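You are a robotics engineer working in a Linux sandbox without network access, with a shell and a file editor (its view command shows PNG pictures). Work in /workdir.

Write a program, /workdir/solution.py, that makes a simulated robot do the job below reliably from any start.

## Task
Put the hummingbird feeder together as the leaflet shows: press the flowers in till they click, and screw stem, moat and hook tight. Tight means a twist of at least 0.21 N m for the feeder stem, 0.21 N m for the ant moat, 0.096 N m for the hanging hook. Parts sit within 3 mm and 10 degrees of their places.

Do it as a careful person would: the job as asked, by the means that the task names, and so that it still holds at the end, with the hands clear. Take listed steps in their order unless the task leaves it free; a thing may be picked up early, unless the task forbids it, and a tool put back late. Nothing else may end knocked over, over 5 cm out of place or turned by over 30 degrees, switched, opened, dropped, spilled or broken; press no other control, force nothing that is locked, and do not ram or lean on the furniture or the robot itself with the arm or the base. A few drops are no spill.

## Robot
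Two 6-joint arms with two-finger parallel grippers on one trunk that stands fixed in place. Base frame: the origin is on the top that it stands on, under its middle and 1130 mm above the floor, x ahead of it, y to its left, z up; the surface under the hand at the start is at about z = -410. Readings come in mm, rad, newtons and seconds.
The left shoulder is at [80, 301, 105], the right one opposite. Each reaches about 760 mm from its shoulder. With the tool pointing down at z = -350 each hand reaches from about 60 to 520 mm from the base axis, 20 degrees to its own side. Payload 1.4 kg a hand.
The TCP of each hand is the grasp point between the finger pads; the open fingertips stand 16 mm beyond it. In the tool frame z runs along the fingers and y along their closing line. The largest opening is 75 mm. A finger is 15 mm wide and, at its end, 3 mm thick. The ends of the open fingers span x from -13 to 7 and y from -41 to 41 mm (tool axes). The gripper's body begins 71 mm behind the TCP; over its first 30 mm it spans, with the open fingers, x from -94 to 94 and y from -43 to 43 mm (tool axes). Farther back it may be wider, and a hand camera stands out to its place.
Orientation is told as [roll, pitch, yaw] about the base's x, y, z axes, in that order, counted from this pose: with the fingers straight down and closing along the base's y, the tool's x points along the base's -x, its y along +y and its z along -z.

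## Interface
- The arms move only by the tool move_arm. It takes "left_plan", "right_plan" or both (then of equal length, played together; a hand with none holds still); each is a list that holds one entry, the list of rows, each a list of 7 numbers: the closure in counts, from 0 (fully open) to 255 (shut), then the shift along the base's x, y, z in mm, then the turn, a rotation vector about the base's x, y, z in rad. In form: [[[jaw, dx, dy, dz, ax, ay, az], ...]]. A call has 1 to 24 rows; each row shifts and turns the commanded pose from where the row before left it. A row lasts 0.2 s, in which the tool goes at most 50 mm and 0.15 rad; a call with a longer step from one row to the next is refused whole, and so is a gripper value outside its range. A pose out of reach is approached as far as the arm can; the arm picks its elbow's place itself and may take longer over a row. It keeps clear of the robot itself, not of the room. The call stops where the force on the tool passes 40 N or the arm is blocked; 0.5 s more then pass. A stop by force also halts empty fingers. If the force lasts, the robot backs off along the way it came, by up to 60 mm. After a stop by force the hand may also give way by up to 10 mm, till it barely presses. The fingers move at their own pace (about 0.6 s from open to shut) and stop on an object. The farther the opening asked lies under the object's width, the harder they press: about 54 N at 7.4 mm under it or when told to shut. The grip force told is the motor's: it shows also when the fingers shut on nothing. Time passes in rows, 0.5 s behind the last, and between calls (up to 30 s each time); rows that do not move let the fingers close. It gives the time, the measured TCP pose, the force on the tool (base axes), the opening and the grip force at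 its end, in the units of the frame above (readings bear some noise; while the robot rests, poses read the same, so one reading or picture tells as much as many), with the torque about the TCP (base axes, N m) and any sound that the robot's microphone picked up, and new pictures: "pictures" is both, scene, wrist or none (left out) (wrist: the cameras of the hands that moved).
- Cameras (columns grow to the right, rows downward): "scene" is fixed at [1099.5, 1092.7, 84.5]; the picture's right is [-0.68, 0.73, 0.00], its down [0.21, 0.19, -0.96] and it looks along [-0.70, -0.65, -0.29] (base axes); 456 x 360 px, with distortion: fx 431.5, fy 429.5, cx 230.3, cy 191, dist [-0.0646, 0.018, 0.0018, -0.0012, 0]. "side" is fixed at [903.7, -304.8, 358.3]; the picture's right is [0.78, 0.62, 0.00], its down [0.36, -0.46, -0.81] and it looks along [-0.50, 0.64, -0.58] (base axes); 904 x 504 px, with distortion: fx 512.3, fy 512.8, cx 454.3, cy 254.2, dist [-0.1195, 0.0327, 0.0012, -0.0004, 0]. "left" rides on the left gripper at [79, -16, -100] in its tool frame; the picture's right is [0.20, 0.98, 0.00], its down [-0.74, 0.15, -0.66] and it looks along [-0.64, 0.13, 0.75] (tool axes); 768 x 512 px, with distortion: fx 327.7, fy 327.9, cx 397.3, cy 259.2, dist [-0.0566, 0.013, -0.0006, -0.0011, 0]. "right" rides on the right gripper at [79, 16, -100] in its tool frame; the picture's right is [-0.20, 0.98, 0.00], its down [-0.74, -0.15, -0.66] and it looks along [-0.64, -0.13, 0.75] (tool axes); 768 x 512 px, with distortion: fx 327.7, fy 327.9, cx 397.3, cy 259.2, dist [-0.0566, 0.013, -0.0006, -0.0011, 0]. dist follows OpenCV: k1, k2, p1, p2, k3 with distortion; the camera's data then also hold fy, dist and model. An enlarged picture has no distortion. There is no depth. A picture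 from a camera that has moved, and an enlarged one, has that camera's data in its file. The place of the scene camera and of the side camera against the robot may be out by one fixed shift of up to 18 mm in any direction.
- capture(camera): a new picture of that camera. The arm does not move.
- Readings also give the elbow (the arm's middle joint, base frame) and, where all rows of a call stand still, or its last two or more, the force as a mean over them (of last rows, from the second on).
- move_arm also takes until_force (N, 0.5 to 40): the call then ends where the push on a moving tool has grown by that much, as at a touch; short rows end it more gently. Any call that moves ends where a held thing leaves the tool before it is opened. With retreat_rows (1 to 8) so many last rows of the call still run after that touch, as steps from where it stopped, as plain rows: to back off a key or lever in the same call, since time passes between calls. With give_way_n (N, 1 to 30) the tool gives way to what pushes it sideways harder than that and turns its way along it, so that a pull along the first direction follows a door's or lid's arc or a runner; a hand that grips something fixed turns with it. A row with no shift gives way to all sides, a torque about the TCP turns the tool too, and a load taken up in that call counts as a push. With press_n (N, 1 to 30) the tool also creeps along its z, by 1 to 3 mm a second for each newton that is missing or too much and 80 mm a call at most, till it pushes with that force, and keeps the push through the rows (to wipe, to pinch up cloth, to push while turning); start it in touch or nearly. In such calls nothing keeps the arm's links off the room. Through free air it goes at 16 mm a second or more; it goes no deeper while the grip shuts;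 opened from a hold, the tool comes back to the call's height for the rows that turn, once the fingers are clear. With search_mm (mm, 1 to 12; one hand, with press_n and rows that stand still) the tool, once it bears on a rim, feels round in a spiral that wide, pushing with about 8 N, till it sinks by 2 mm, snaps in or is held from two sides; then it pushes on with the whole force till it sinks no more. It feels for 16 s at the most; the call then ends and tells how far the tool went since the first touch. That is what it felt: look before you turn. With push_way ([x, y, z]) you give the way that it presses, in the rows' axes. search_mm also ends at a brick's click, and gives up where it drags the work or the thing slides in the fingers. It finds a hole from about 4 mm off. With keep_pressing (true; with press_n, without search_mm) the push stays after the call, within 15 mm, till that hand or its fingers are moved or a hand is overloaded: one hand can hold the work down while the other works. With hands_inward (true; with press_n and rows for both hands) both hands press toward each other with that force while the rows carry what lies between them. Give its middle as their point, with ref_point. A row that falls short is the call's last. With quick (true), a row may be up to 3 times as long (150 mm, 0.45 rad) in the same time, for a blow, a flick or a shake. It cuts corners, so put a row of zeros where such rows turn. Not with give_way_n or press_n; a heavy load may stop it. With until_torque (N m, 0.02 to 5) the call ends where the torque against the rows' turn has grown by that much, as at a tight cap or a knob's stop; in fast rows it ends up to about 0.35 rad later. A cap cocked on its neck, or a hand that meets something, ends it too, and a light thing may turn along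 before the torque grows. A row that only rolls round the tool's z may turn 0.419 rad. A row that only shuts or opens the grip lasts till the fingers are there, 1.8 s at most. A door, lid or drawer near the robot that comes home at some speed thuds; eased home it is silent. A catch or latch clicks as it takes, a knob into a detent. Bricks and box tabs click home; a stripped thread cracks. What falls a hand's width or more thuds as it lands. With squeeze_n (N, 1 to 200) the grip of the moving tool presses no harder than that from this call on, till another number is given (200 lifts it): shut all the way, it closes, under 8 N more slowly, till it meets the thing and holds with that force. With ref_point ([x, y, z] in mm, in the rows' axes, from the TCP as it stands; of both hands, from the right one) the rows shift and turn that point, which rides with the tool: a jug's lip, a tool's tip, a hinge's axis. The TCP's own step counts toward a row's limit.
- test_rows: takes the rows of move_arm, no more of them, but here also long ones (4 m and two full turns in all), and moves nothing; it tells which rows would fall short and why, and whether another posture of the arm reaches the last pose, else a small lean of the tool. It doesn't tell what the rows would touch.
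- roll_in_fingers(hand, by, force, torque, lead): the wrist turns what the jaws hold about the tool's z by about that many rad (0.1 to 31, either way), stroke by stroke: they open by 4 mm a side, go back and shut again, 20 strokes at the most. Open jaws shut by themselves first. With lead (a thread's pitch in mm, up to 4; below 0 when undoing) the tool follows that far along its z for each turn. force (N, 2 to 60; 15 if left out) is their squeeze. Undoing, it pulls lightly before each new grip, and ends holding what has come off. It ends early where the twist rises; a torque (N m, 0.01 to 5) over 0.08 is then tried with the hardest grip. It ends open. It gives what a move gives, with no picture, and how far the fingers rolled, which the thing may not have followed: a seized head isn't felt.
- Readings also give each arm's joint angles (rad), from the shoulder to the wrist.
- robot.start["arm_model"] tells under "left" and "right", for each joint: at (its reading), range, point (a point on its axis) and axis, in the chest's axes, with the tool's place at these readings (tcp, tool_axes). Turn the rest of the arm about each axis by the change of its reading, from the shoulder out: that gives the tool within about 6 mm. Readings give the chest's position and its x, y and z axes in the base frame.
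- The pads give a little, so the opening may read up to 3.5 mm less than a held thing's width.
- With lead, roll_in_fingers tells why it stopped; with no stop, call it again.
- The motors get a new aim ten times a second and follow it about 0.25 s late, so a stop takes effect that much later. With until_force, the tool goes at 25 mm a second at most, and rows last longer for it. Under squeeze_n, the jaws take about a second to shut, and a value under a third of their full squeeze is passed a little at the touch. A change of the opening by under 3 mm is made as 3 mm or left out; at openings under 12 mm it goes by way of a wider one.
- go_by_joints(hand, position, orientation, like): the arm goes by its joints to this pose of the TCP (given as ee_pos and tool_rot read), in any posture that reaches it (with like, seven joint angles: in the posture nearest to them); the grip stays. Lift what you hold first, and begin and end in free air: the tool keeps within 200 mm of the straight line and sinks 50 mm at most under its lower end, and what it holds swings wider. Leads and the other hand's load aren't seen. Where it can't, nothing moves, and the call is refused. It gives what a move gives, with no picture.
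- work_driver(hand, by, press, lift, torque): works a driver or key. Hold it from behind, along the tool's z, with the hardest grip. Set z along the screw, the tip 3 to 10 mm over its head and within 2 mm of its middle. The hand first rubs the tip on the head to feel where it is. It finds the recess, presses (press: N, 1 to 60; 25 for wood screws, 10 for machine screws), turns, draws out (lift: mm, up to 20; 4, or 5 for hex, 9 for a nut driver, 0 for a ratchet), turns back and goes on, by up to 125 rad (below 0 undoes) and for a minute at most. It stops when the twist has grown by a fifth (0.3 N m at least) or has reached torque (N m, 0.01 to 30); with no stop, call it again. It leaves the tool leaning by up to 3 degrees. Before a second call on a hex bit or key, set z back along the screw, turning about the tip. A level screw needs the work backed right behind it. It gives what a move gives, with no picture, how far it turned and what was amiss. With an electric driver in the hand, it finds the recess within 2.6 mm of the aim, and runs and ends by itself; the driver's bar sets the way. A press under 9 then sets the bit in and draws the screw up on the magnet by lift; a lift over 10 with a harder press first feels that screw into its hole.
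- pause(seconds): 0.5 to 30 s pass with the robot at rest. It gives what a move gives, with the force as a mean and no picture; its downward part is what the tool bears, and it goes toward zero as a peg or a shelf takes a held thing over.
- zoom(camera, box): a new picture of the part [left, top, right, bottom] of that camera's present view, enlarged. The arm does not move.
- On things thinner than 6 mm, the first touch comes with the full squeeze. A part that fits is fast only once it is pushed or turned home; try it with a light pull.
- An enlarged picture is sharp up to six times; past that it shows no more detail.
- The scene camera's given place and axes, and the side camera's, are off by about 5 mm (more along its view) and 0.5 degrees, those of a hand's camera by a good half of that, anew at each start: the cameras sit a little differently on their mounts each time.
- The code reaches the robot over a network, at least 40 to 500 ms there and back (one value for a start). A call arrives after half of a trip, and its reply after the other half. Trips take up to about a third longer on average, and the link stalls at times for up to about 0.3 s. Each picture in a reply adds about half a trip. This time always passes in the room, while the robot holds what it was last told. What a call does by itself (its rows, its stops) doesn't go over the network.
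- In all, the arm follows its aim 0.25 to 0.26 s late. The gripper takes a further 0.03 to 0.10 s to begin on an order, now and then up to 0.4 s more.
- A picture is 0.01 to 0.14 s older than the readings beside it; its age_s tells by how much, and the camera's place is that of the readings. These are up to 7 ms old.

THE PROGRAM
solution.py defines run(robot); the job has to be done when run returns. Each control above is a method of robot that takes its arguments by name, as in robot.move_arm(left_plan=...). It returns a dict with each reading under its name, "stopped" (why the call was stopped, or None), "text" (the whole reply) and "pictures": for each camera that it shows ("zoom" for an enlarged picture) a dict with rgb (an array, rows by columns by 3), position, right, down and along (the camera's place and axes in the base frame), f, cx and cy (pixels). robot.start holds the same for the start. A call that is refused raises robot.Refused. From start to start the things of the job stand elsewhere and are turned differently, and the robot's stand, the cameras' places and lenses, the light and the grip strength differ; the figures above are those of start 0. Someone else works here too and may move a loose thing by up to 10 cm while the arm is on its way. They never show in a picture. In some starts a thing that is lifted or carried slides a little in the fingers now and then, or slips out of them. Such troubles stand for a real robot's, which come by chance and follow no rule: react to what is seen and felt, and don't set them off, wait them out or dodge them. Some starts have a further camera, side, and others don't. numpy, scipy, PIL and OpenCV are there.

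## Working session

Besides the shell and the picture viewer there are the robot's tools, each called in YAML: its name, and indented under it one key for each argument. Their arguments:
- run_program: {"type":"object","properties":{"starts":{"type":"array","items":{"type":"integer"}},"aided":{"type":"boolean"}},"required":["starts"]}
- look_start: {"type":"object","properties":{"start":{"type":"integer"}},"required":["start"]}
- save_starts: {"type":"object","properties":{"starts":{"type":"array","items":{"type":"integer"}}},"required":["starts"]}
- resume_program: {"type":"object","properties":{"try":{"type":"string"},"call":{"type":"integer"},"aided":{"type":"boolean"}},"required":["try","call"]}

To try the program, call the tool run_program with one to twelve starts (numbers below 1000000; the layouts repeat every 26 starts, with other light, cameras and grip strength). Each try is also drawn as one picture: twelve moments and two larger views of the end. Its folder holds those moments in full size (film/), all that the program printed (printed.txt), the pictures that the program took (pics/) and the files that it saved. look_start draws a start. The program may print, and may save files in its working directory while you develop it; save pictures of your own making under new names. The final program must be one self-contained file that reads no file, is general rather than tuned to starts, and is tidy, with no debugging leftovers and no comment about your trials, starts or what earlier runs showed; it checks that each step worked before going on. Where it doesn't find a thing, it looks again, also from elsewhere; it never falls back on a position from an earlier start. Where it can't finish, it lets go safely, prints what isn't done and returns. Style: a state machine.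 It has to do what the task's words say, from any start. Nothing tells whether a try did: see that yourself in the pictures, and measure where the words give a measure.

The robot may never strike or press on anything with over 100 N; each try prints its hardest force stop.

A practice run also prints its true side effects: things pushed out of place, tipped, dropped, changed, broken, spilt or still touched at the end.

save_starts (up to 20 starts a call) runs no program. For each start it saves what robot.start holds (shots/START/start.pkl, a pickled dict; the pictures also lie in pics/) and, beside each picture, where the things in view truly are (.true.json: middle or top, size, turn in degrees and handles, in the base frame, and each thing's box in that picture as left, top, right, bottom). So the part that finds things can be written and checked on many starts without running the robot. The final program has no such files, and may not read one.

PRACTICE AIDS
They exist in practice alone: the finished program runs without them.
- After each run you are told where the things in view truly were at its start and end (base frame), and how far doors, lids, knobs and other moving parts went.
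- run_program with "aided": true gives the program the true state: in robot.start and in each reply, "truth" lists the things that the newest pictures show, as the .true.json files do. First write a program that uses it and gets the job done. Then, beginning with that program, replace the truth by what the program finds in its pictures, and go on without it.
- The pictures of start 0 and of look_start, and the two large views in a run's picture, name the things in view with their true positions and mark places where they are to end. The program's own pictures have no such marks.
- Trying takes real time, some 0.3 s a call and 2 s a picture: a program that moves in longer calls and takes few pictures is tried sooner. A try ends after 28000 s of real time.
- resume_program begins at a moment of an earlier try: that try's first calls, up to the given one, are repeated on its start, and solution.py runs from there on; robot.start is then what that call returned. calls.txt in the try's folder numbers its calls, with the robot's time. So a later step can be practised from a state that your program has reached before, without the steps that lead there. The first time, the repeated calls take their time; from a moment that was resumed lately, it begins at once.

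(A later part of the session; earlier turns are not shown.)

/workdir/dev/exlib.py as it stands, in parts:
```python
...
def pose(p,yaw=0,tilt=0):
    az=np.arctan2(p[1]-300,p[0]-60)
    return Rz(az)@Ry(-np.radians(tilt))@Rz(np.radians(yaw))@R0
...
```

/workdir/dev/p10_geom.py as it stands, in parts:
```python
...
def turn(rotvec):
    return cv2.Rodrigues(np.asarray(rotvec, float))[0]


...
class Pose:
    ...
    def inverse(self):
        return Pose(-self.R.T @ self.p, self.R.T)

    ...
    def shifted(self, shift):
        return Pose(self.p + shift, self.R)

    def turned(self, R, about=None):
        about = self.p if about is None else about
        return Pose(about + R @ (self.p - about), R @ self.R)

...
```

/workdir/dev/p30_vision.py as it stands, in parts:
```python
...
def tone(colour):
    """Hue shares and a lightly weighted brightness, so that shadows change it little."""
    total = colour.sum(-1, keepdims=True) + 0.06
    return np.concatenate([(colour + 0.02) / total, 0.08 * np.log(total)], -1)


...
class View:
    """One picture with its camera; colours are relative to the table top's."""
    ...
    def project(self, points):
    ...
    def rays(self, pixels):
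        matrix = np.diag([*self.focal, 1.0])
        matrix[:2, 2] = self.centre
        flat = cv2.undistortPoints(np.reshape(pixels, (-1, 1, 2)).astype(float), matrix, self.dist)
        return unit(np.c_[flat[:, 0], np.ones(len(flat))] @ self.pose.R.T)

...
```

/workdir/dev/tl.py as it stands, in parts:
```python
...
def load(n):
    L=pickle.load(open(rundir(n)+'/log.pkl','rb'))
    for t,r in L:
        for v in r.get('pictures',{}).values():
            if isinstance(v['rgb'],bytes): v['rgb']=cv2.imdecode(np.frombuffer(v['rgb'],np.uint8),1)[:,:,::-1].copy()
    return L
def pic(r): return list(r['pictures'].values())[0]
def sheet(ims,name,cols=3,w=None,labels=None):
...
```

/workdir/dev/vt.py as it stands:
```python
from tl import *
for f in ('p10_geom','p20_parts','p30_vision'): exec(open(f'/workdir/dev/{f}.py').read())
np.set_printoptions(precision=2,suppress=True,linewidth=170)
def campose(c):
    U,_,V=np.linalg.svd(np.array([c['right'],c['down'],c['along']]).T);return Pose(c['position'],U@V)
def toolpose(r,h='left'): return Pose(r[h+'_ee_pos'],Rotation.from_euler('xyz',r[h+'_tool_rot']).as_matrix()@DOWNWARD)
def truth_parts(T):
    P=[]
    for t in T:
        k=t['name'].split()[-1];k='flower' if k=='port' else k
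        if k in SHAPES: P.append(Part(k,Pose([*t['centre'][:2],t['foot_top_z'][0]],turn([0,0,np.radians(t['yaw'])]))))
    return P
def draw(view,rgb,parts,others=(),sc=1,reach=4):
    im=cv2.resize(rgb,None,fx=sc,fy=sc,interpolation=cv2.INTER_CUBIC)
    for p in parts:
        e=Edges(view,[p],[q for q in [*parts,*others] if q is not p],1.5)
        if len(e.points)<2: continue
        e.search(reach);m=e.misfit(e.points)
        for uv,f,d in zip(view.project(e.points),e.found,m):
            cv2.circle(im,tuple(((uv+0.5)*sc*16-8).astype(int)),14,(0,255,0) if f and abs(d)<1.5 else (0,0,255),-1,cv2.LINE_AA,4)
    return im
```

```bash
cd /workdir/dev; cat > an10.py <<'E'
from vt import *
# back-project the finger silhouettes onto the plane x = const of the tool frame
for s in (0,29,58,87):
    L=load(f'7_{s}');ims=[]
    for i,(t,r) in enumerate(L):
        if not t.startswith('jaw'): continue
        c=r['pictures']['left'];z=pic(L[i+1][1]);m=toolpose(r).inverse@campose(c);w=r['left_grip_width']
        v=View(z,m,[1,1,1]);g=v.colour.max(2);bg=np.median(g[:100,300:500]);dark=g<(bg+np.median(g[g<0.5*bg]))/2
        dark&=v.colour.max(2)-v.colour.min(2)<30
        n,lab,st,_=cv2.connectedComponentsWithStats(cv2.morphologyEx(dark.astype(np.uint8),cv2.MORPH_OPEN,np.ones((3,3))))
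        out=[]
        for k in np.argsort(st[1:,0])+1:
            if st[k,4]<8000: continue
            ys,xs=np.nonzero(lab==k);top=ys.min();tip=np.array([xs[ys<top+5].mean(),top-0.5])
            d=v.rays(tip)[0];out.append(m.p+d*(16-m.p[2])/d[2])
        print(s,w,m.p,out)
E
python an10.py; python -c "
from tl import *
L=load('7_29')
ims=[pic(r)['rgb'] for t,r in L if t.startswith('jz')]
ims=[np.clip((i/255.)**0.5*255,0,255).astype(np.uint8) for i in ims]
sheet(ims,'f1',cols=2)
"
```

```text
0 75.0 [  78.61  -17.33 -101.22] [array([  2.28, -40.03,  16.  ]), array([ 2.75, 41.35, 16.  ])]
0 37.0 [  78.83  -17.12 -101.14] [array([  2.42, -19.53,  16.  ]), array([ 2.71, 21.95, 16.  ])]
0 16.1 [  78.8   -17.34 -101.13] [array([ 2.42, -8.65, 16.  ]), array([ 2.64, 11.13, 16.  ])]
0 0.0 [  78.8   -17.34 -101.13] [array([ 2.75,  1.18, 16.  ])]
29 75.0 [  79.06  -17.64 -101.21] [array([  5.68, -41.51,  16.  ]), array([ 6.2 , 36.43, 16.  ])]
29 37.0 [  78.82  -17.83 -101.19] [array([  5.78, -22.59,  16.  ]), array([ 6.08, 17.65, 16.  ])]
29 16.1 [  78.92  -17.86 -101.27] [array([  5.84, -12.09,  16.  ]), array([ 6.05,  7.16, 16.  ])]
29 0.0 [  78.94  -17.77 -101.17] [array([ 6.03, -2.42, 16.  ])]
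58 74.9 [  78.7   -15.28 -101.29] [array([ 10.55, -29.32,  16.  ]), array([ 5.34, 43.12, 16.  ])]
58 37.1 [  78.86  -15.22 -101.38] [array([  5.  , -18.28,  16.  ]), array([ 5.29, 23.65, 16.  ])]
58 15.8 [  78.86  -15.22 -101.38] [array([ 5.07, -7.32, 16.  ])]
58 0.0 [  78.76  -15.19 -101.39] [array([ 5.14,  2.74, 16.  ])]
87 74.9 [  77.62  -15.83 -101.67] [array([  8.07, -41.59,  16.  ]), array([ 6.5 , 36.06, 16.  ])]
87 37.1 [  77.81  -15.88 -101.59] [array([  6.57, -23.04,  16.  ]), array([ 6.63, 17.11, 16.  ])]
87 15.8 [  77.9   -15.83 -101.29] [array([  6.67, -12.55,  16.  ]), array([ 6.59,  6.7 , 16.  ])]
87 0.0 [  77.92  -15.76 -101.4 ] [array([ 6.65, -2.97, 16.  ])]
```

View /workdir/pics/f1.png

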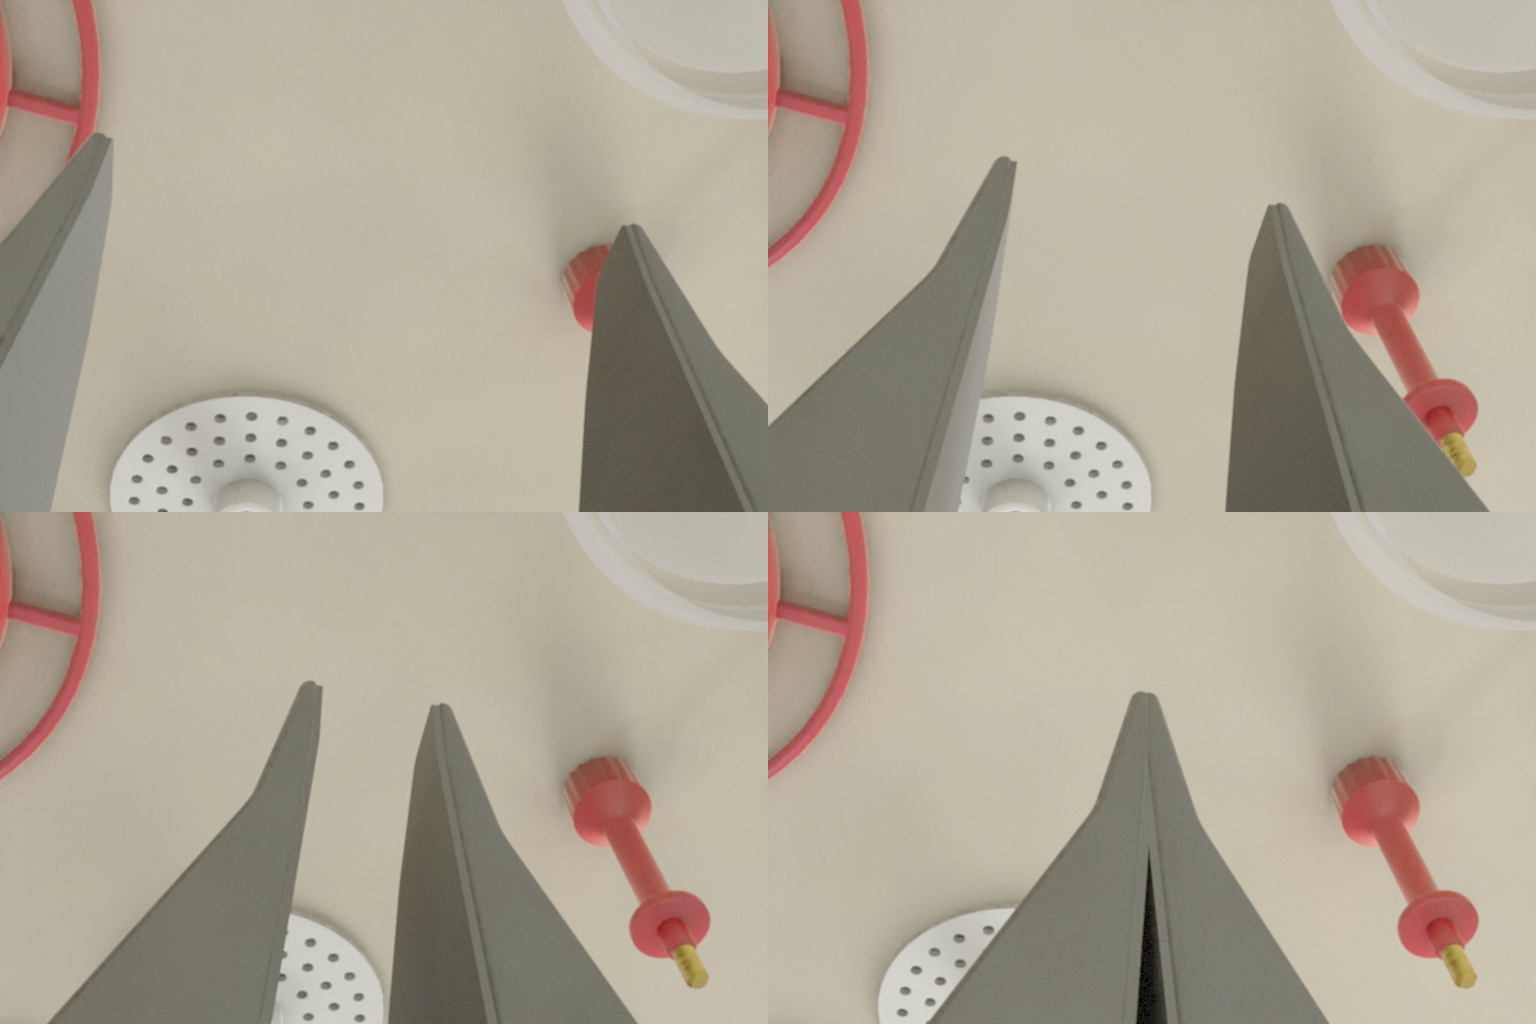

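```bash
cd /workdir/dev; cat > an10.py <<'E'
from vt import *
L=load('7_29');ims=[]
F=[np.array([(5,0,16),(5,3.5,16),(-5,0,16),(-5,3.5,16),(7,0,-5),(7,8,-5),(-24,0,-5),(-24,8,-5)],float),
   np.array([(7,0,-5),(7,8,-5),(-24,0,-5),(-24,8,-5),(11,0,-55),(11,31,-55),(-70,0,-45),(-70,20,-45),(9,0,-71),(9,25,-71)],float)]
for i,(t,r) in enumerate(L):
    if not t.startswith('jaw'): continue
    c=r['pictures']['left'];m=(toolpose(r).inverse@campose(c)).shifted([-1,2.4,0]);w=r['left_grip_width']
    v=View(c,m,[1,1,1]);im=np.clip((c['rgb']/255.)**0.6*255,0,255).astype(np.uint8)
    for sg in (-1,1):
        for f in F:
            uv=v.project((f+[0,w/2,0])*[1,sg,1]);cv2.polylines(im,[cv2.convexHull((uv*16).astype(np.int32))],True,(0,255,0),1,cv2.LINE_AA,4)
    B=np.array([(x,y,z) for x in(-90,9) for y in(-52,52) for z in(-66,-90)],float)
    cv2.polylines(im,[cv2.convexHull((v.project(B)*16).astype(np.int32))],True,(255,255,0),1,cv2.LINE_AA,4)
    ims.append(im)
sheet(ims,'f1',cols=2)
E
python an10.py
```

```text
(no output)
```

View /workdir/pics/f1.png

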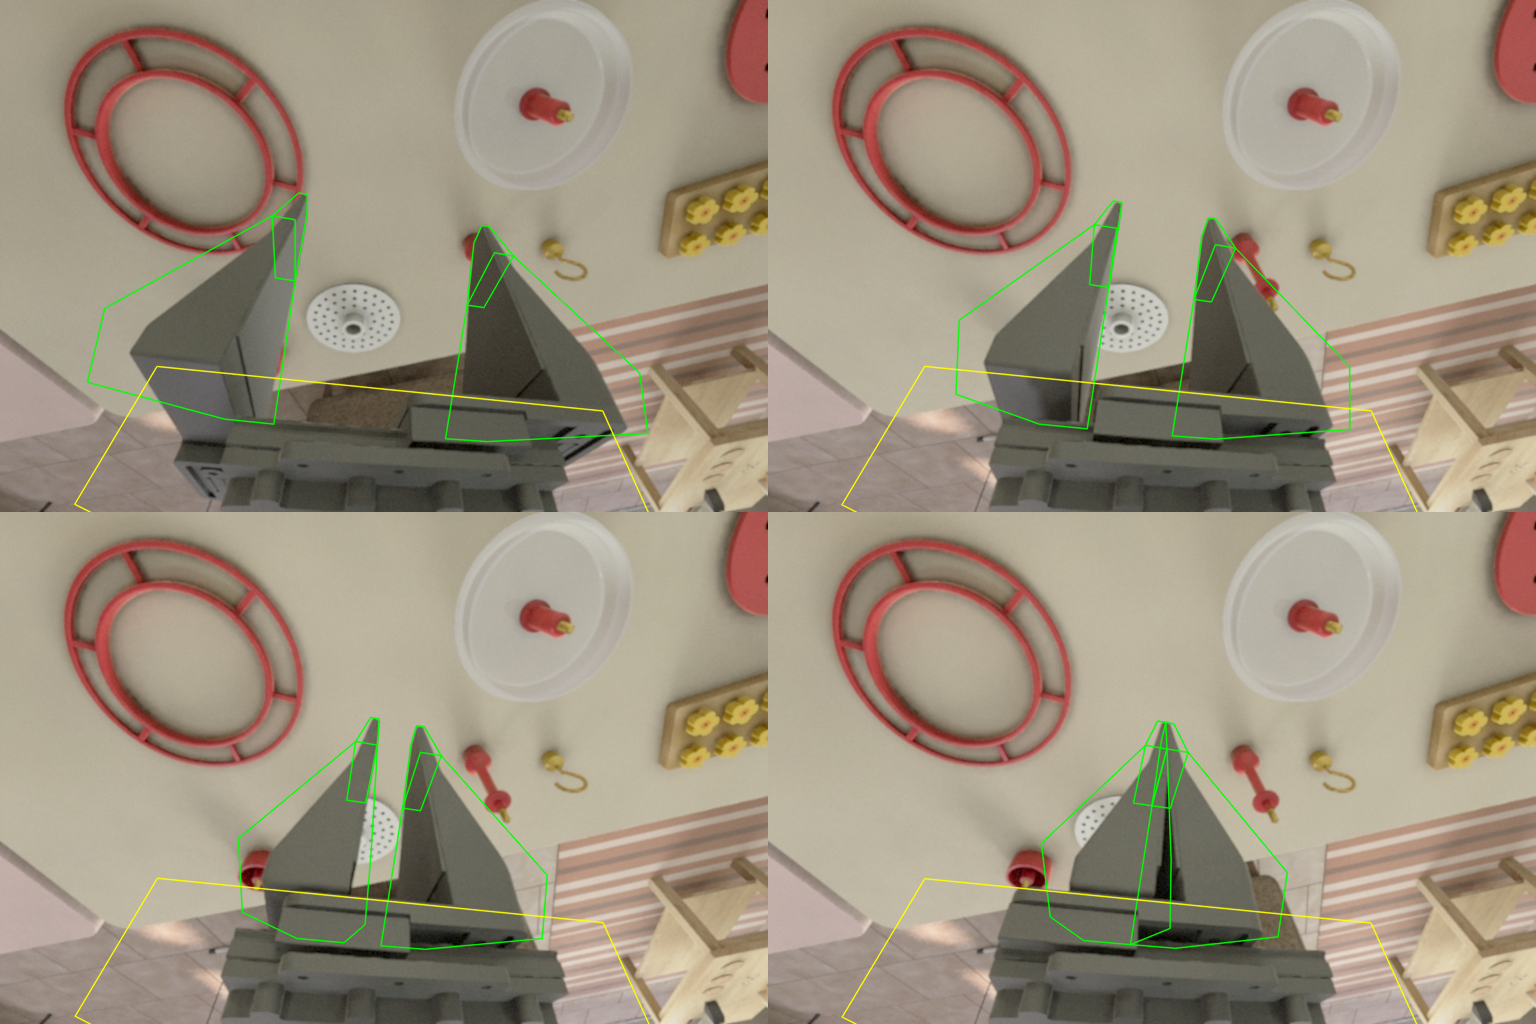

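```bash
cd /workdir/dev; cat > an11.py <<'E'
from vt import *
from scipy.optimize import least_squares
L=load('7_29');V={};Z={}
for i,(t,r) in enumerate(L):
    if not t.startswith('jaw'): continue
    c=r['pictures']['left'];m=(toolpose(r).inverse@campose(c)).shifted([-1,2.4,0]);w=r['left_grip_width']
    V[int(t[3:])]=(View(c,m,[1,1,1]),w);Z[int(t[3:])]=(View(pic(L[i+1][1]),m,[1,1,1]),w)
def tri(name,obs,V):
    f=lambda x:np.concatenate([V[j][0].project((x+[0,V[j][1]/2,0])*[1,s,1])-uv for j,s,uv in obs])
    r=least_squares(f,np.zeros(3));print(name,r.x,np.abs(r.fun).max().round(1))
tri('up1',[(0,-1,(148,327)),(0,1,(593,357)),(128,-1,(228,335)),(255,-1,(308,344)),(255,1,(477,366))],V)
tri('up2',[(0,-1,(131,353)),(128,-1,(216,361))],V)
tri('knee',[(0,1,(720,352)),(128,-1,(167,270)),(128,1,(578,337)),(200,-1,(252,283)),(200,1,(503,322)),(255,-1,(330,295)),(255,1,(431,308))],Z)
tri('tipin',[(0,-1,(112,139)),(0,1,(623,227)),(128,-1,(248,162)),(128,1,(501,206)),(200,-1,(322,174)),(200,1,(431,193))],Z)
tri('tiptop',[(0,-1,(100,133)),(0,1,(634,224)),(128,-1,(237,156)),(128,1,(512,203)),(200,-1,(309,168)),(200,1,(443,191))],Z)
tri('back',[(0,1,(598,280)),(128,1,(482,258)),(200,1,(415,252)),(0,-1,(112,190)),(200,-1,(319,227))],Z)
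E
python an11.py
```

```text
up1 [  2.58  24.3  -51.33] 17.1
up2 [  3.34  24.49 -60.46] 1.3
knee [  6.8    6.56 -13.73] 5.9
tipin [ 5.38 -0.25 14.17] 2.2
tiptop [ 5.49  1.54 15.09] 2.2
back [-2.89 -0.91 12.37] 6.1
```

```bash
cd /workdir/runs/007_start0; ls; head -c 1500 calls.txt; echo; tail -3 calls.txt | cut -c1-300
```

```text
calls.txt
film
film.png
log.pkl
pics
printed.txt
solution.py
1 2.2 s move_arm
2 3.9 s move_arm
3 5.6 s move_arm
4 7.7 s move_arm
5 10.4 s move_arm
6 14.4 s move_arm
7 17.2 s move_arm
8 19.4 s move_arm
9 21.9 s move_arm
10 23.9 s move_arm
11 25.7 s move_arm
12 28.4 s move_arm
13 30.8 s move_arm
14 33.2 s move_arm
15 34.8 s move_arm
16 36.4 s move_arm
17 38.9 s move_arm
18 41.9 s move_arm
19 46.7 s move_arm
20 48.7 s move_arm
21 51.7 s move_arm
22 53.8 s move_arm
23 55.6 s move_arm
24 58.0 s move_arm
25 61.6 s move_arm
26 64.6 s move_arm
27 66.4 s move_arm
28 68.6 s move_arm
29 70.2 s move_arm
30 72.8 s move_arm
31 74.9 s move_arm
32 76.9 s move_arm
33 80.1 s move_arm
34 82.6 s move_arm
35 85.6 s move_arm
36 87.6 s move_arm
37 90.2 s move_arm
38 93.0 s move_arm
39 95.3 s move_arm
40 96.7 s move_arm
41 98.3 s move_arm
42 99.6 s move_arm
43 102.4 s move_arm
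44 105.6 s move_arm
45 109.2 s move_arm
46 111.6 s move_arm
47 113.7 s move_arm
48 116.1 s move_arm
49 119.1 s move_arm
50 120.8 s move_arm
51 121.0 s zoom
52 123.0 s move_arm
53 123.3 s zoom
54 125.2 s move_arm
55 125.5 s zoom
56 127.5 s move_arm
57 127.7 s zoom
58 128.9 s move_arm
59 129.1 s zoom
60 129.4 s zoom
61 131.3 s move_arm
62 131.5 s zoom
63 131.8 s zoom
64 133.7 s move_arm
65 133.9 s zoom
66 134.2 s zoom
67 138.3 s move_arm
68 138.5 s zoom
69 138.8 s zoom

67 138.3 s move_arm
68 138.5 s zoom
69 138.8 s zoom
```

```bash
cd /workdir/dev; cat > an12.py <<'E'
from vt import *
ims=[]
PAL=(np.array(list(COLOURS.values()))*170).clip(0,255).astype(np.uint8);PAL[COLOUR_NAMES.index('clear')]=(120,170,255);PAL[COLOUR_NAMES.index('white')]=255;PAL[COLOUR_NAMES.index('wood')]=(120,60,160)
for s,k in ((0,3),(29,7),(58,11),(87,3)):
    L=load(f'7_{s}');r=[r for t,r in L if t=='v'][k];c=r['pictures']['left']
    v=View(c,campose(c),[1,1,1]);G=np.mgrid[8:760:8,8:260:8].reshape(2,-1).T;d=v.rays(G);X=v.pose.p+d*((TABLE_Z-v.pose.p[2])/d[:,2])[:,None]
    m=(X[:,0]>230)&(X[:,0]<520)&(X[:,1]>0)&(X[:,1]<700);tb=np.median(v.colour[G[m,1],G[m,0]],0)
    v=View(c,campose(c),tb);cl=np.argmin(((tone(v.colour)[:,:,None]-TONES)**2).sum(-1),2)
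    ims+=[c['rgb'],PAL[cl]]
sheet(ims,'f1',cols=2,w=700)
E
python an12.py
```

```text
(no output)
```

View /workdir/pics/f1.png

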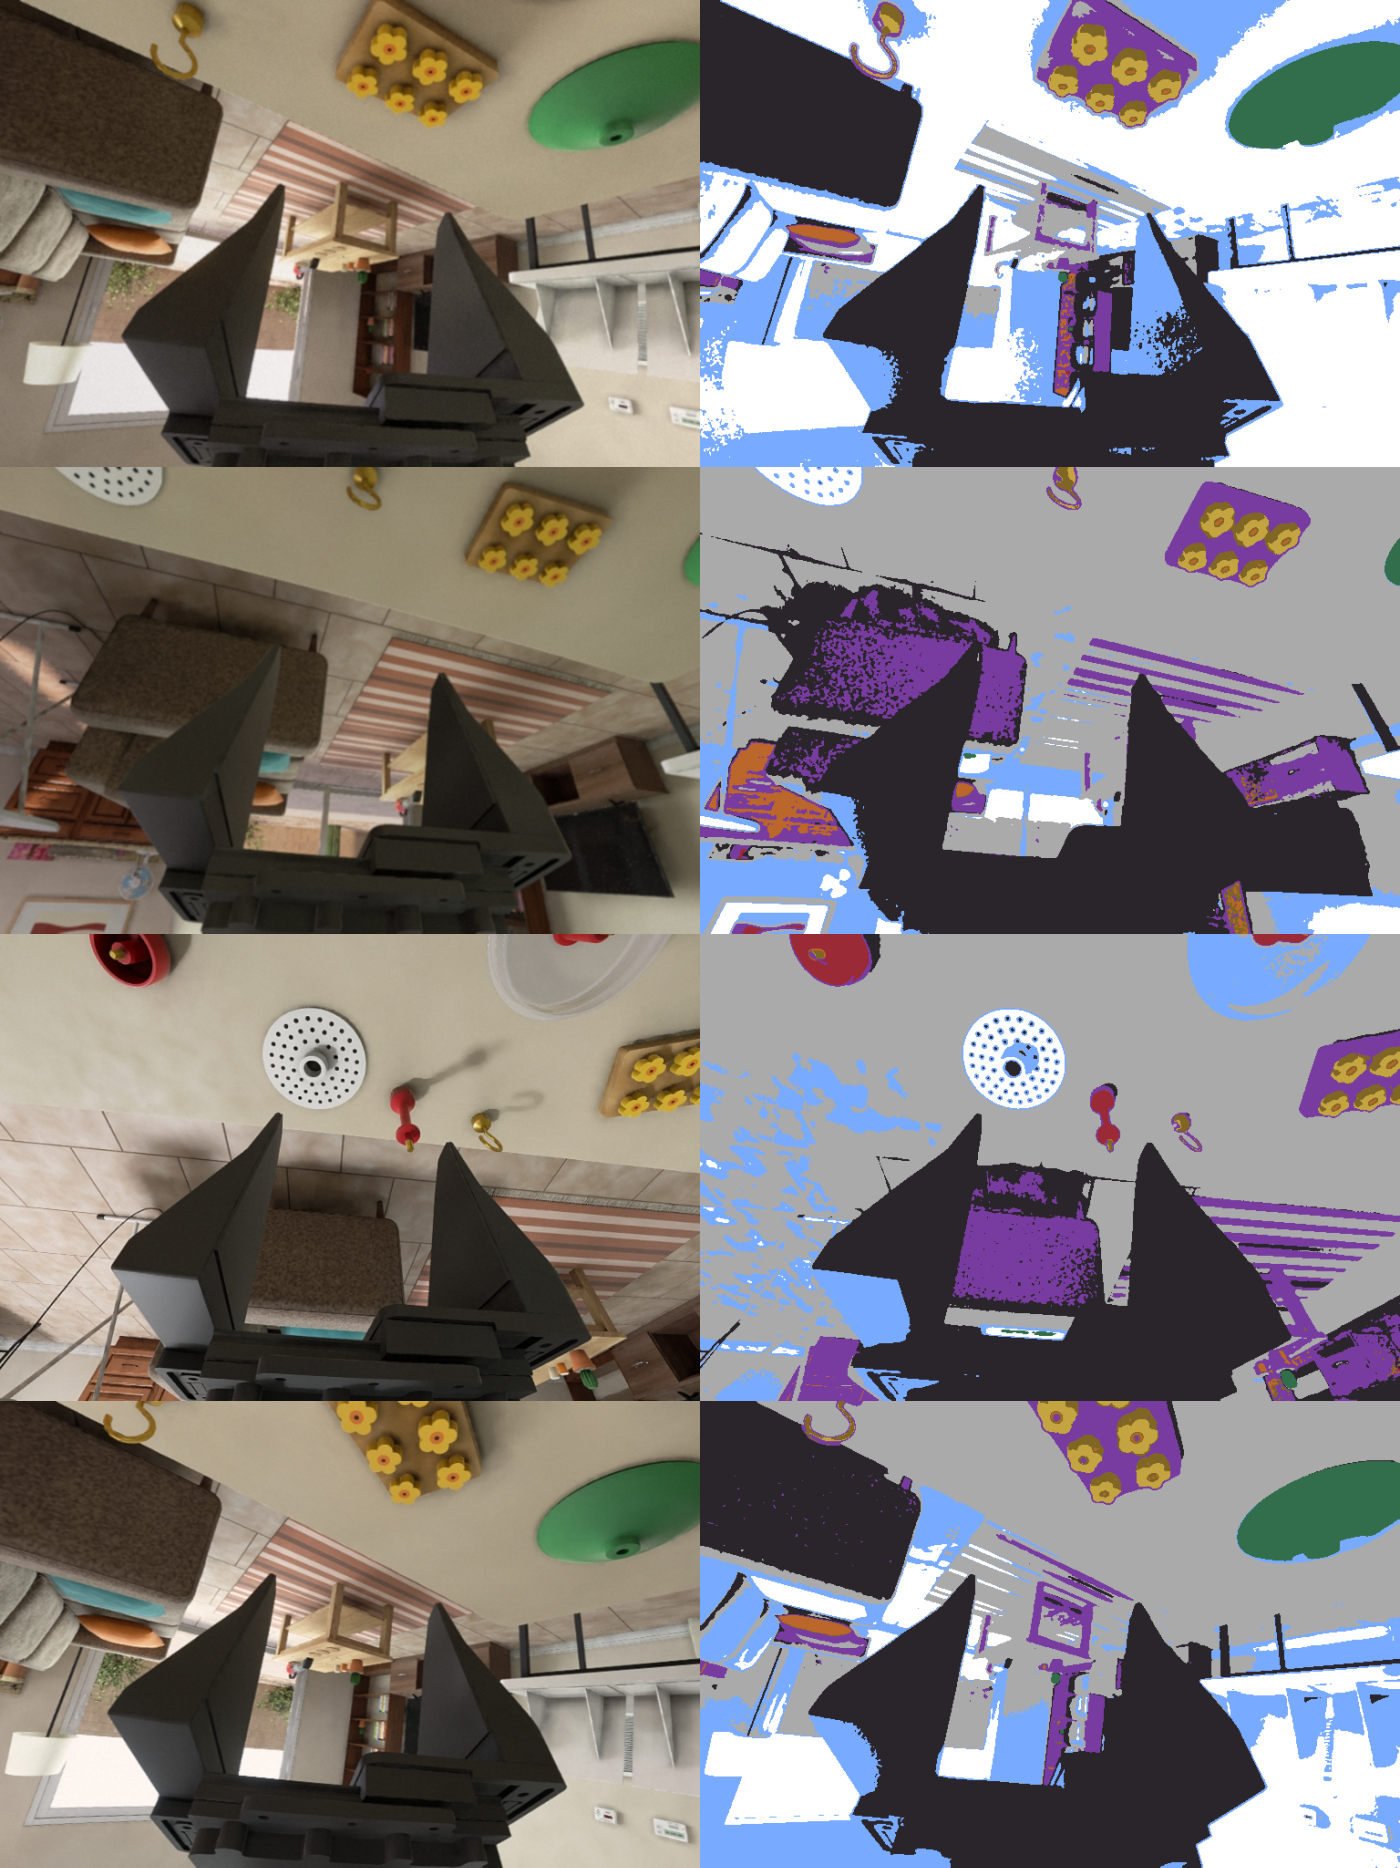

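```bash
cd /workdir; df -h . | tail -1; ls runs/007_start0/pics | head -5; ls runs/007_start0/pics | tail -4; du -sh runs/007_start0/*; cat runs/007_start0/pics/$(ls runs/007_start0/pics | grep json | head -6 | tail -1); cd dev; cat an5.py; python -c "
from tl import *
L=load(5);print([t for t,r in L])
sheet([pic(r)['rgb'] for t,r in L if 'hook' in t or 'port' in t or 'flower' in t][:6],'f1',cols=3,w=600)"
```

```text
/dev/vda        252G  2.0G   80G   3% /
000_left.json
000_left.png
000_right.json
000_right.png
000_scene.json
088_zoom.json
088_zoom.png
089_zoom.json
089_zoom.png
4.0K	runs/007_start0/calls.txt
2.9M	runs/007_start0/film
1.5M	runs/007_start0/film.png
34M	runs/007_start0/log.pkl
34M	runs/007_start0/pics
4.0K	runs/007_start0/printed.txt
8.0K	runs/007_start0/solution.py
{"position": [360.7, 87.5, -94.4], "right": [-0.1141, 0.9935, -0.0011], "down": [0.7427, 0.086, 0.6641], "along": [0.6599, 0.075, -0.7476], "f": 327.7, "cx": 397.3, "cy": 259.2, "fy": 327.9, "dist": [-0.0566, 0.013, -0.0006, -0.0011, 0], "model": "radial", "age_s": 0.045}from vt import *
import sys
L=load(5);D=dict(L);S=pickle.load(open('/workdir/shots/0/start.pkl','rb'))
T=json.load(open('/workdir/shots/0/pics/000_side.true.json'))['things'] if (json:=__import__('json')) else 0
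ims=[]
for n in sys.argv[1:]:
  for cam in ('wz','scene','side'):
    c=dict(pic(D[n+'_'+cam]));f=S['pictures'][cam] if cam!='wz' else pic(D[n+'_w'])
    for k in ('right','down','along'): c[k]=f[k]
    tb={'wz':(160,148,122),'scene':(165,145,115),'side':(150,140,118)}[cam]
    v=View(c,campose(c),tb);P=truth_parts(T);p=[q for q in P if q.kind==n][0];O=[q for q in P if q is not p]
    if cam=='wz':
        tp=toolpose(D[n+'_w']);v.pose=v.pose.turned(turn(tp.axis*0.04),tp.p)
    if cam=='scene': v.pose=v.pose.shifted(-5*v.pose.R[:,0]+v.pose.R[:,1])
    p0=p.pose
    sh,cov=fit(v,[p],O,slack=6,shift=6,tilt=0.03 if cam=='wz' else 0.008,spin=0.5 if n=='flower' else 0.01)
    print(n,cam,f'{sh:.2f}',p.pose.p-p0.p,np.degrees(rotvec(p.pose.R@p0.R.T)))
    e=Edges(v,[p],O,1.0);e.search(5);loc=p.pose.inverse(e.points);r=np.hypot(loc[:,0],loc[:,1])
    out=np.sign(np.sum(e.normal*(v.project(e.points)-v.project(p.pose([0,0,1]*loc))),1))
    m=-e.misfit(e.points)*out/v.scale(p.pose.p)
    key=np.c_[r.round(1),loc[:,2].round(1)]
    if n!='flower':
      u,cnt=np.unique(key,axis=0,return_counts=True)
      print('   ',' '.join(f'({a},{b}):{np.median(m[ok]):+.2f}[{ok.sum()}]' for (a,b),k in zip(u,cnt) if k>5 and (ok:=(key==[a,b]).all(1)&e.found).sum()>3))
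    im=draw(v,c['rgb'],[p],O,sc=1);cx=v.project(p.pose([0,0,15]))[0];h=im.shape[0];x0=int(np.clip(cx-h*0.6,0,im.shape[1]-h*1.2));ims.append(im[:,x0:x0+int(h*1.2)])
sheet(ims,'f1',3,600)
['dish_scene', 'dish_side', 'ring_scene', 'ring_side', 'guard_scene', 'guard_side', 'cover_scene', 'cover_side', 'shade_scene', 'shade_side', 'flower_scene', 'flower_side', 'stem_scene', 'stem_side', 'moat_scene', 'moat_side', 'hook_scene', 'hook_side', 'leaf', 'leaf', 'leaf', 'leaf', 'dish_w', 'dish_wz', 'guard_w', 'guard_wz', 'ring_w', 'ring_wz', 'moat_w', 'moat_wz', 'stem_w', 'stem_wz', 'hook_w', 'hook_wz', 'flower_w', 'flower_wz', 'cover_w', 'cover_wz', 'shade_w', 'shade_wz']
```

View /workdir/pics/f1.png

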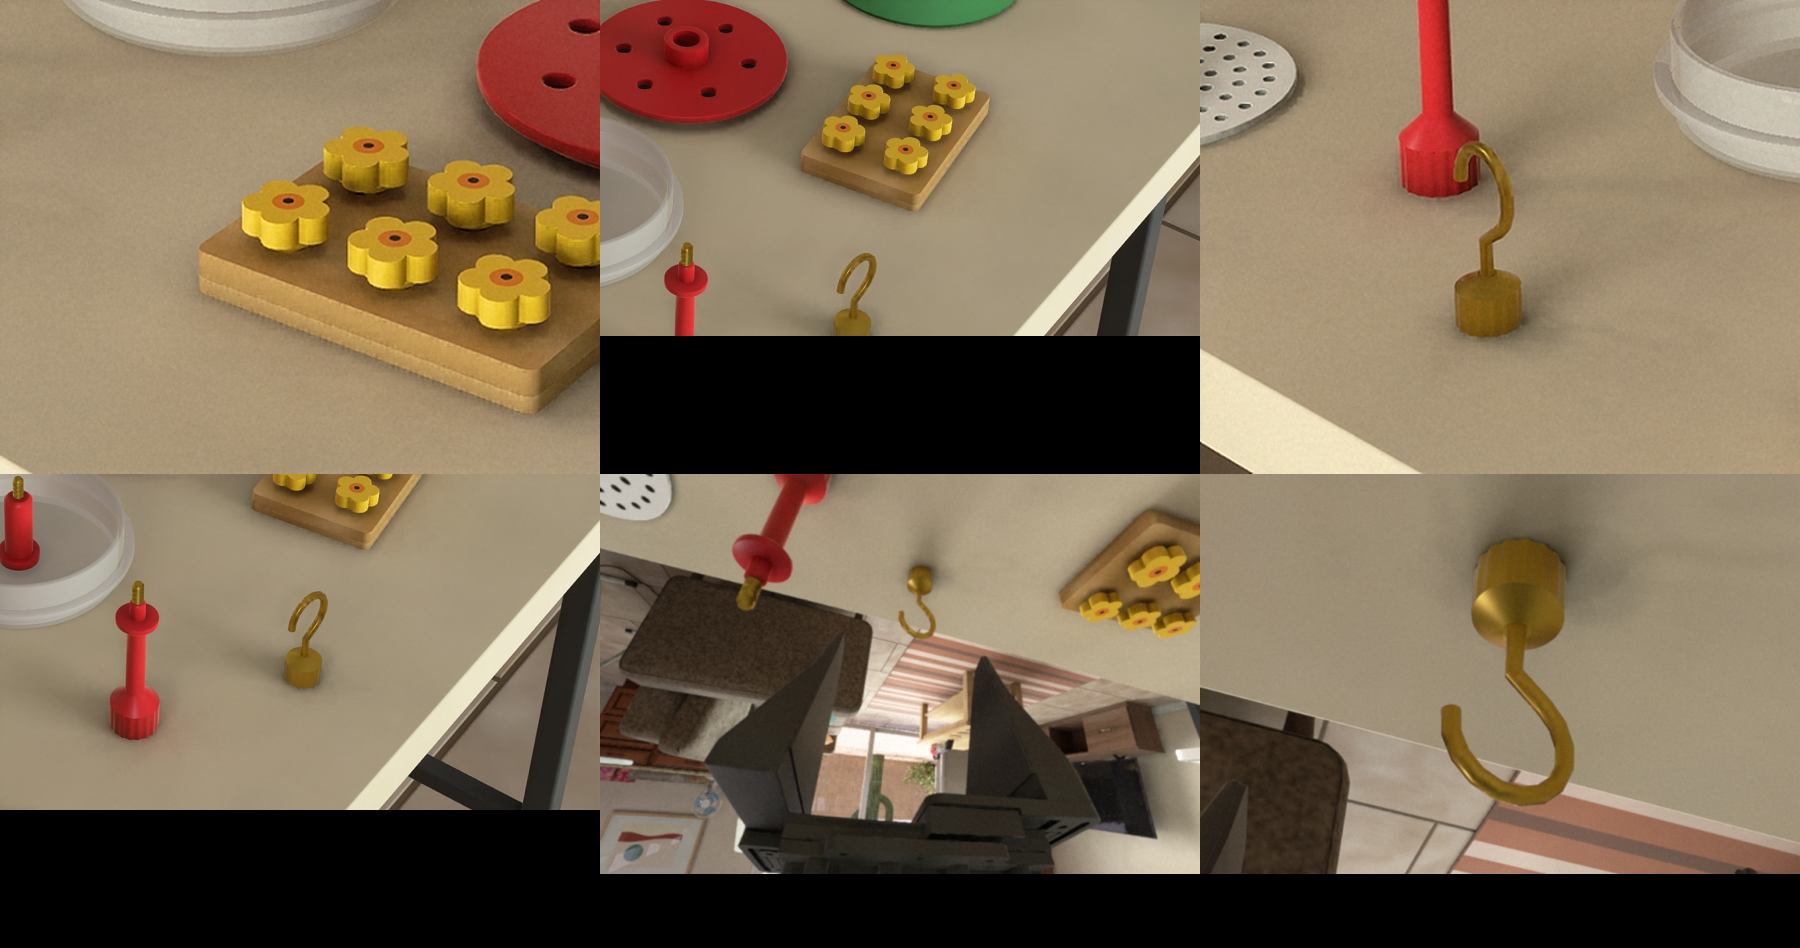

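```bash
cd /workdir/dev; cat > an13.py <<'E'
from vt import *
import json
L=load(5);D=dict(L);T=json.load(open('/workdir/shots/0/pics/000_side.true.json'))['things']
c=dict(pic(D['hook_wz']));f=pic(D['hook_w'])
for k in ('right','down','along'): c[k]=f[k]
v=View(c,campose(c),(160,148,122));P=truth_parts(T);p=[q for q in P if q.kind=='hook'][0]
tp=toolpose(D['hook_w']);v.pose=v.pose.turned(turn(tp.axis*0.04),tp.p)
print(fit(v,[p],[],slack=8,shift=np.array([10,10,0.5]),tilt=0.02)[0],p.pose.p,[t for t in T if 'hook' in t['name']])
uv=(np.array([(1516,650),(1514,678),(1550,705),(1566,745),(1560,778),(1530,796),(1490,790),(1462,762),(1450,712)])-[1200,474])/600*768
o=p.pose.inverse(v.pose.p);d=v.rays(uv)@p.pose.R
print(o+d*(-o[1]/d[:,1])[:,None])
E
python an13.py; python an5.py dish ring
```

```text
0.8692307692307693 [ 521.23  392.45 -411.4 ] [{'name': 'hanging hook', 'centre': [521.0, 389.0, -381.0], 'size': [30.0, 20.0, 59.0], 'yaw': 82.0, 'tilt': 0, 'foot_top_z': [-410.0, -351.0], 'box': [513, 313, 525, 337]}]
[[  0.2    0.    21.11]
 [  0.16   0.    28.45]
 [  8.98   0.    31.67]
 [ 13.22   0.    40.11]
 [ 12.09   0.    48.62]
 [  5.4    0.    55.24]
 [ -3.43   0.    56.95]
 [ -9.81   0.    52.87]
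 [-13.28   0.    42.55]]
dish wz 0.74 [-1.82  2.63 -0.04] [ 0.3  -0.07 -0.  ]
    (2.9,50.0):+0.08[9] (2.9,61.0):+0.14[11] (8.0,48.0):-0.24[23] (12.0,3.0):-0.34[32] (12.0,10.0):-0.28[24] (60.0,34.0):-0.16[190] (66.0,14.0):+0.41[10] (66.0,16.0):+0.64[167]
dish scene 0.11 [-0.46 -0.95 -1.32] [ 0.23 -0.26 -0.  ]
    (2.9,50.0):+0.17[4] (6.0,50.0):-0.50[5] (57.0,0.0):-0.92[77] (58.0,34.0):-0.27[14] (60.0,3.0):+2.16[10] (60.0,34.0):-0.37[116] (66.0,14.0):+0.28[19] (66.0,16.0):+0.37[16]
dish side 0.76 [-1.61  9.25 -4.94] [ 0.05 -0.02  0.  ]
    (2.9,50.0):+0.22[11] (2.9,61.0):-0.15[8] (8.0,48.0):-0.65[18] (12.0,3.0):-0.66[37] (12.0,10.0):-0.17[22] (60.0,3.0):-0.37[102] (60.0,34.0):-0.02[183] (66.0,14.0):+0.25[73] (66.0,16.0):+0.88[66]
ring wz 0.62 [-5.68 -7.12  1.88] [-0.89  0.61 -0.  ]
    (60.6,0.0):+1.35[275] (60.6,11.0):+0.40[85] (66.0,0.0):-1.90[42] (66.0,10.0):-0.37[332] (86.0,0.0):+0.02[419] (90.0,4.0):+0.13[444]
ring scene 0.81 [ 6.56 -7.74 -1.31] [ 0.02 -0.08 -0.  ]
    (60.6,0.0):+0.28[164] (60.6,11.0):+0.59[155] (65.0,11.0):+0.28[38] (66.0,0.0):-0.38[170] (66.0,10.0):-0.20[39] (86.0,0.0):+0.20[144] (86.0,5.0):+0.11[229] (89.0,5.0):-0.24[233] (90.0,0.0):-0.21[245] (90.0,4.0):+0.14[68]
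ring side 0.73 [-0.04  6.56 -2.93] [-0.14 -0.05  0.  ]
    (60.6,0.0):+0.74[187] (60.6,11.0):+1.04[171] (65.0,11.0):-0.28[80] (66.0,0.0):-0.60[180] (66.0,10.0):-0.34[210] (86.0,0.0):-0.19[260] (86.0,5.0):+0.08[239] (89.0,5.0):+0.13[125] (90.0,0.0):-0.01[253] (90.0,4.0):+0.16[283]
```

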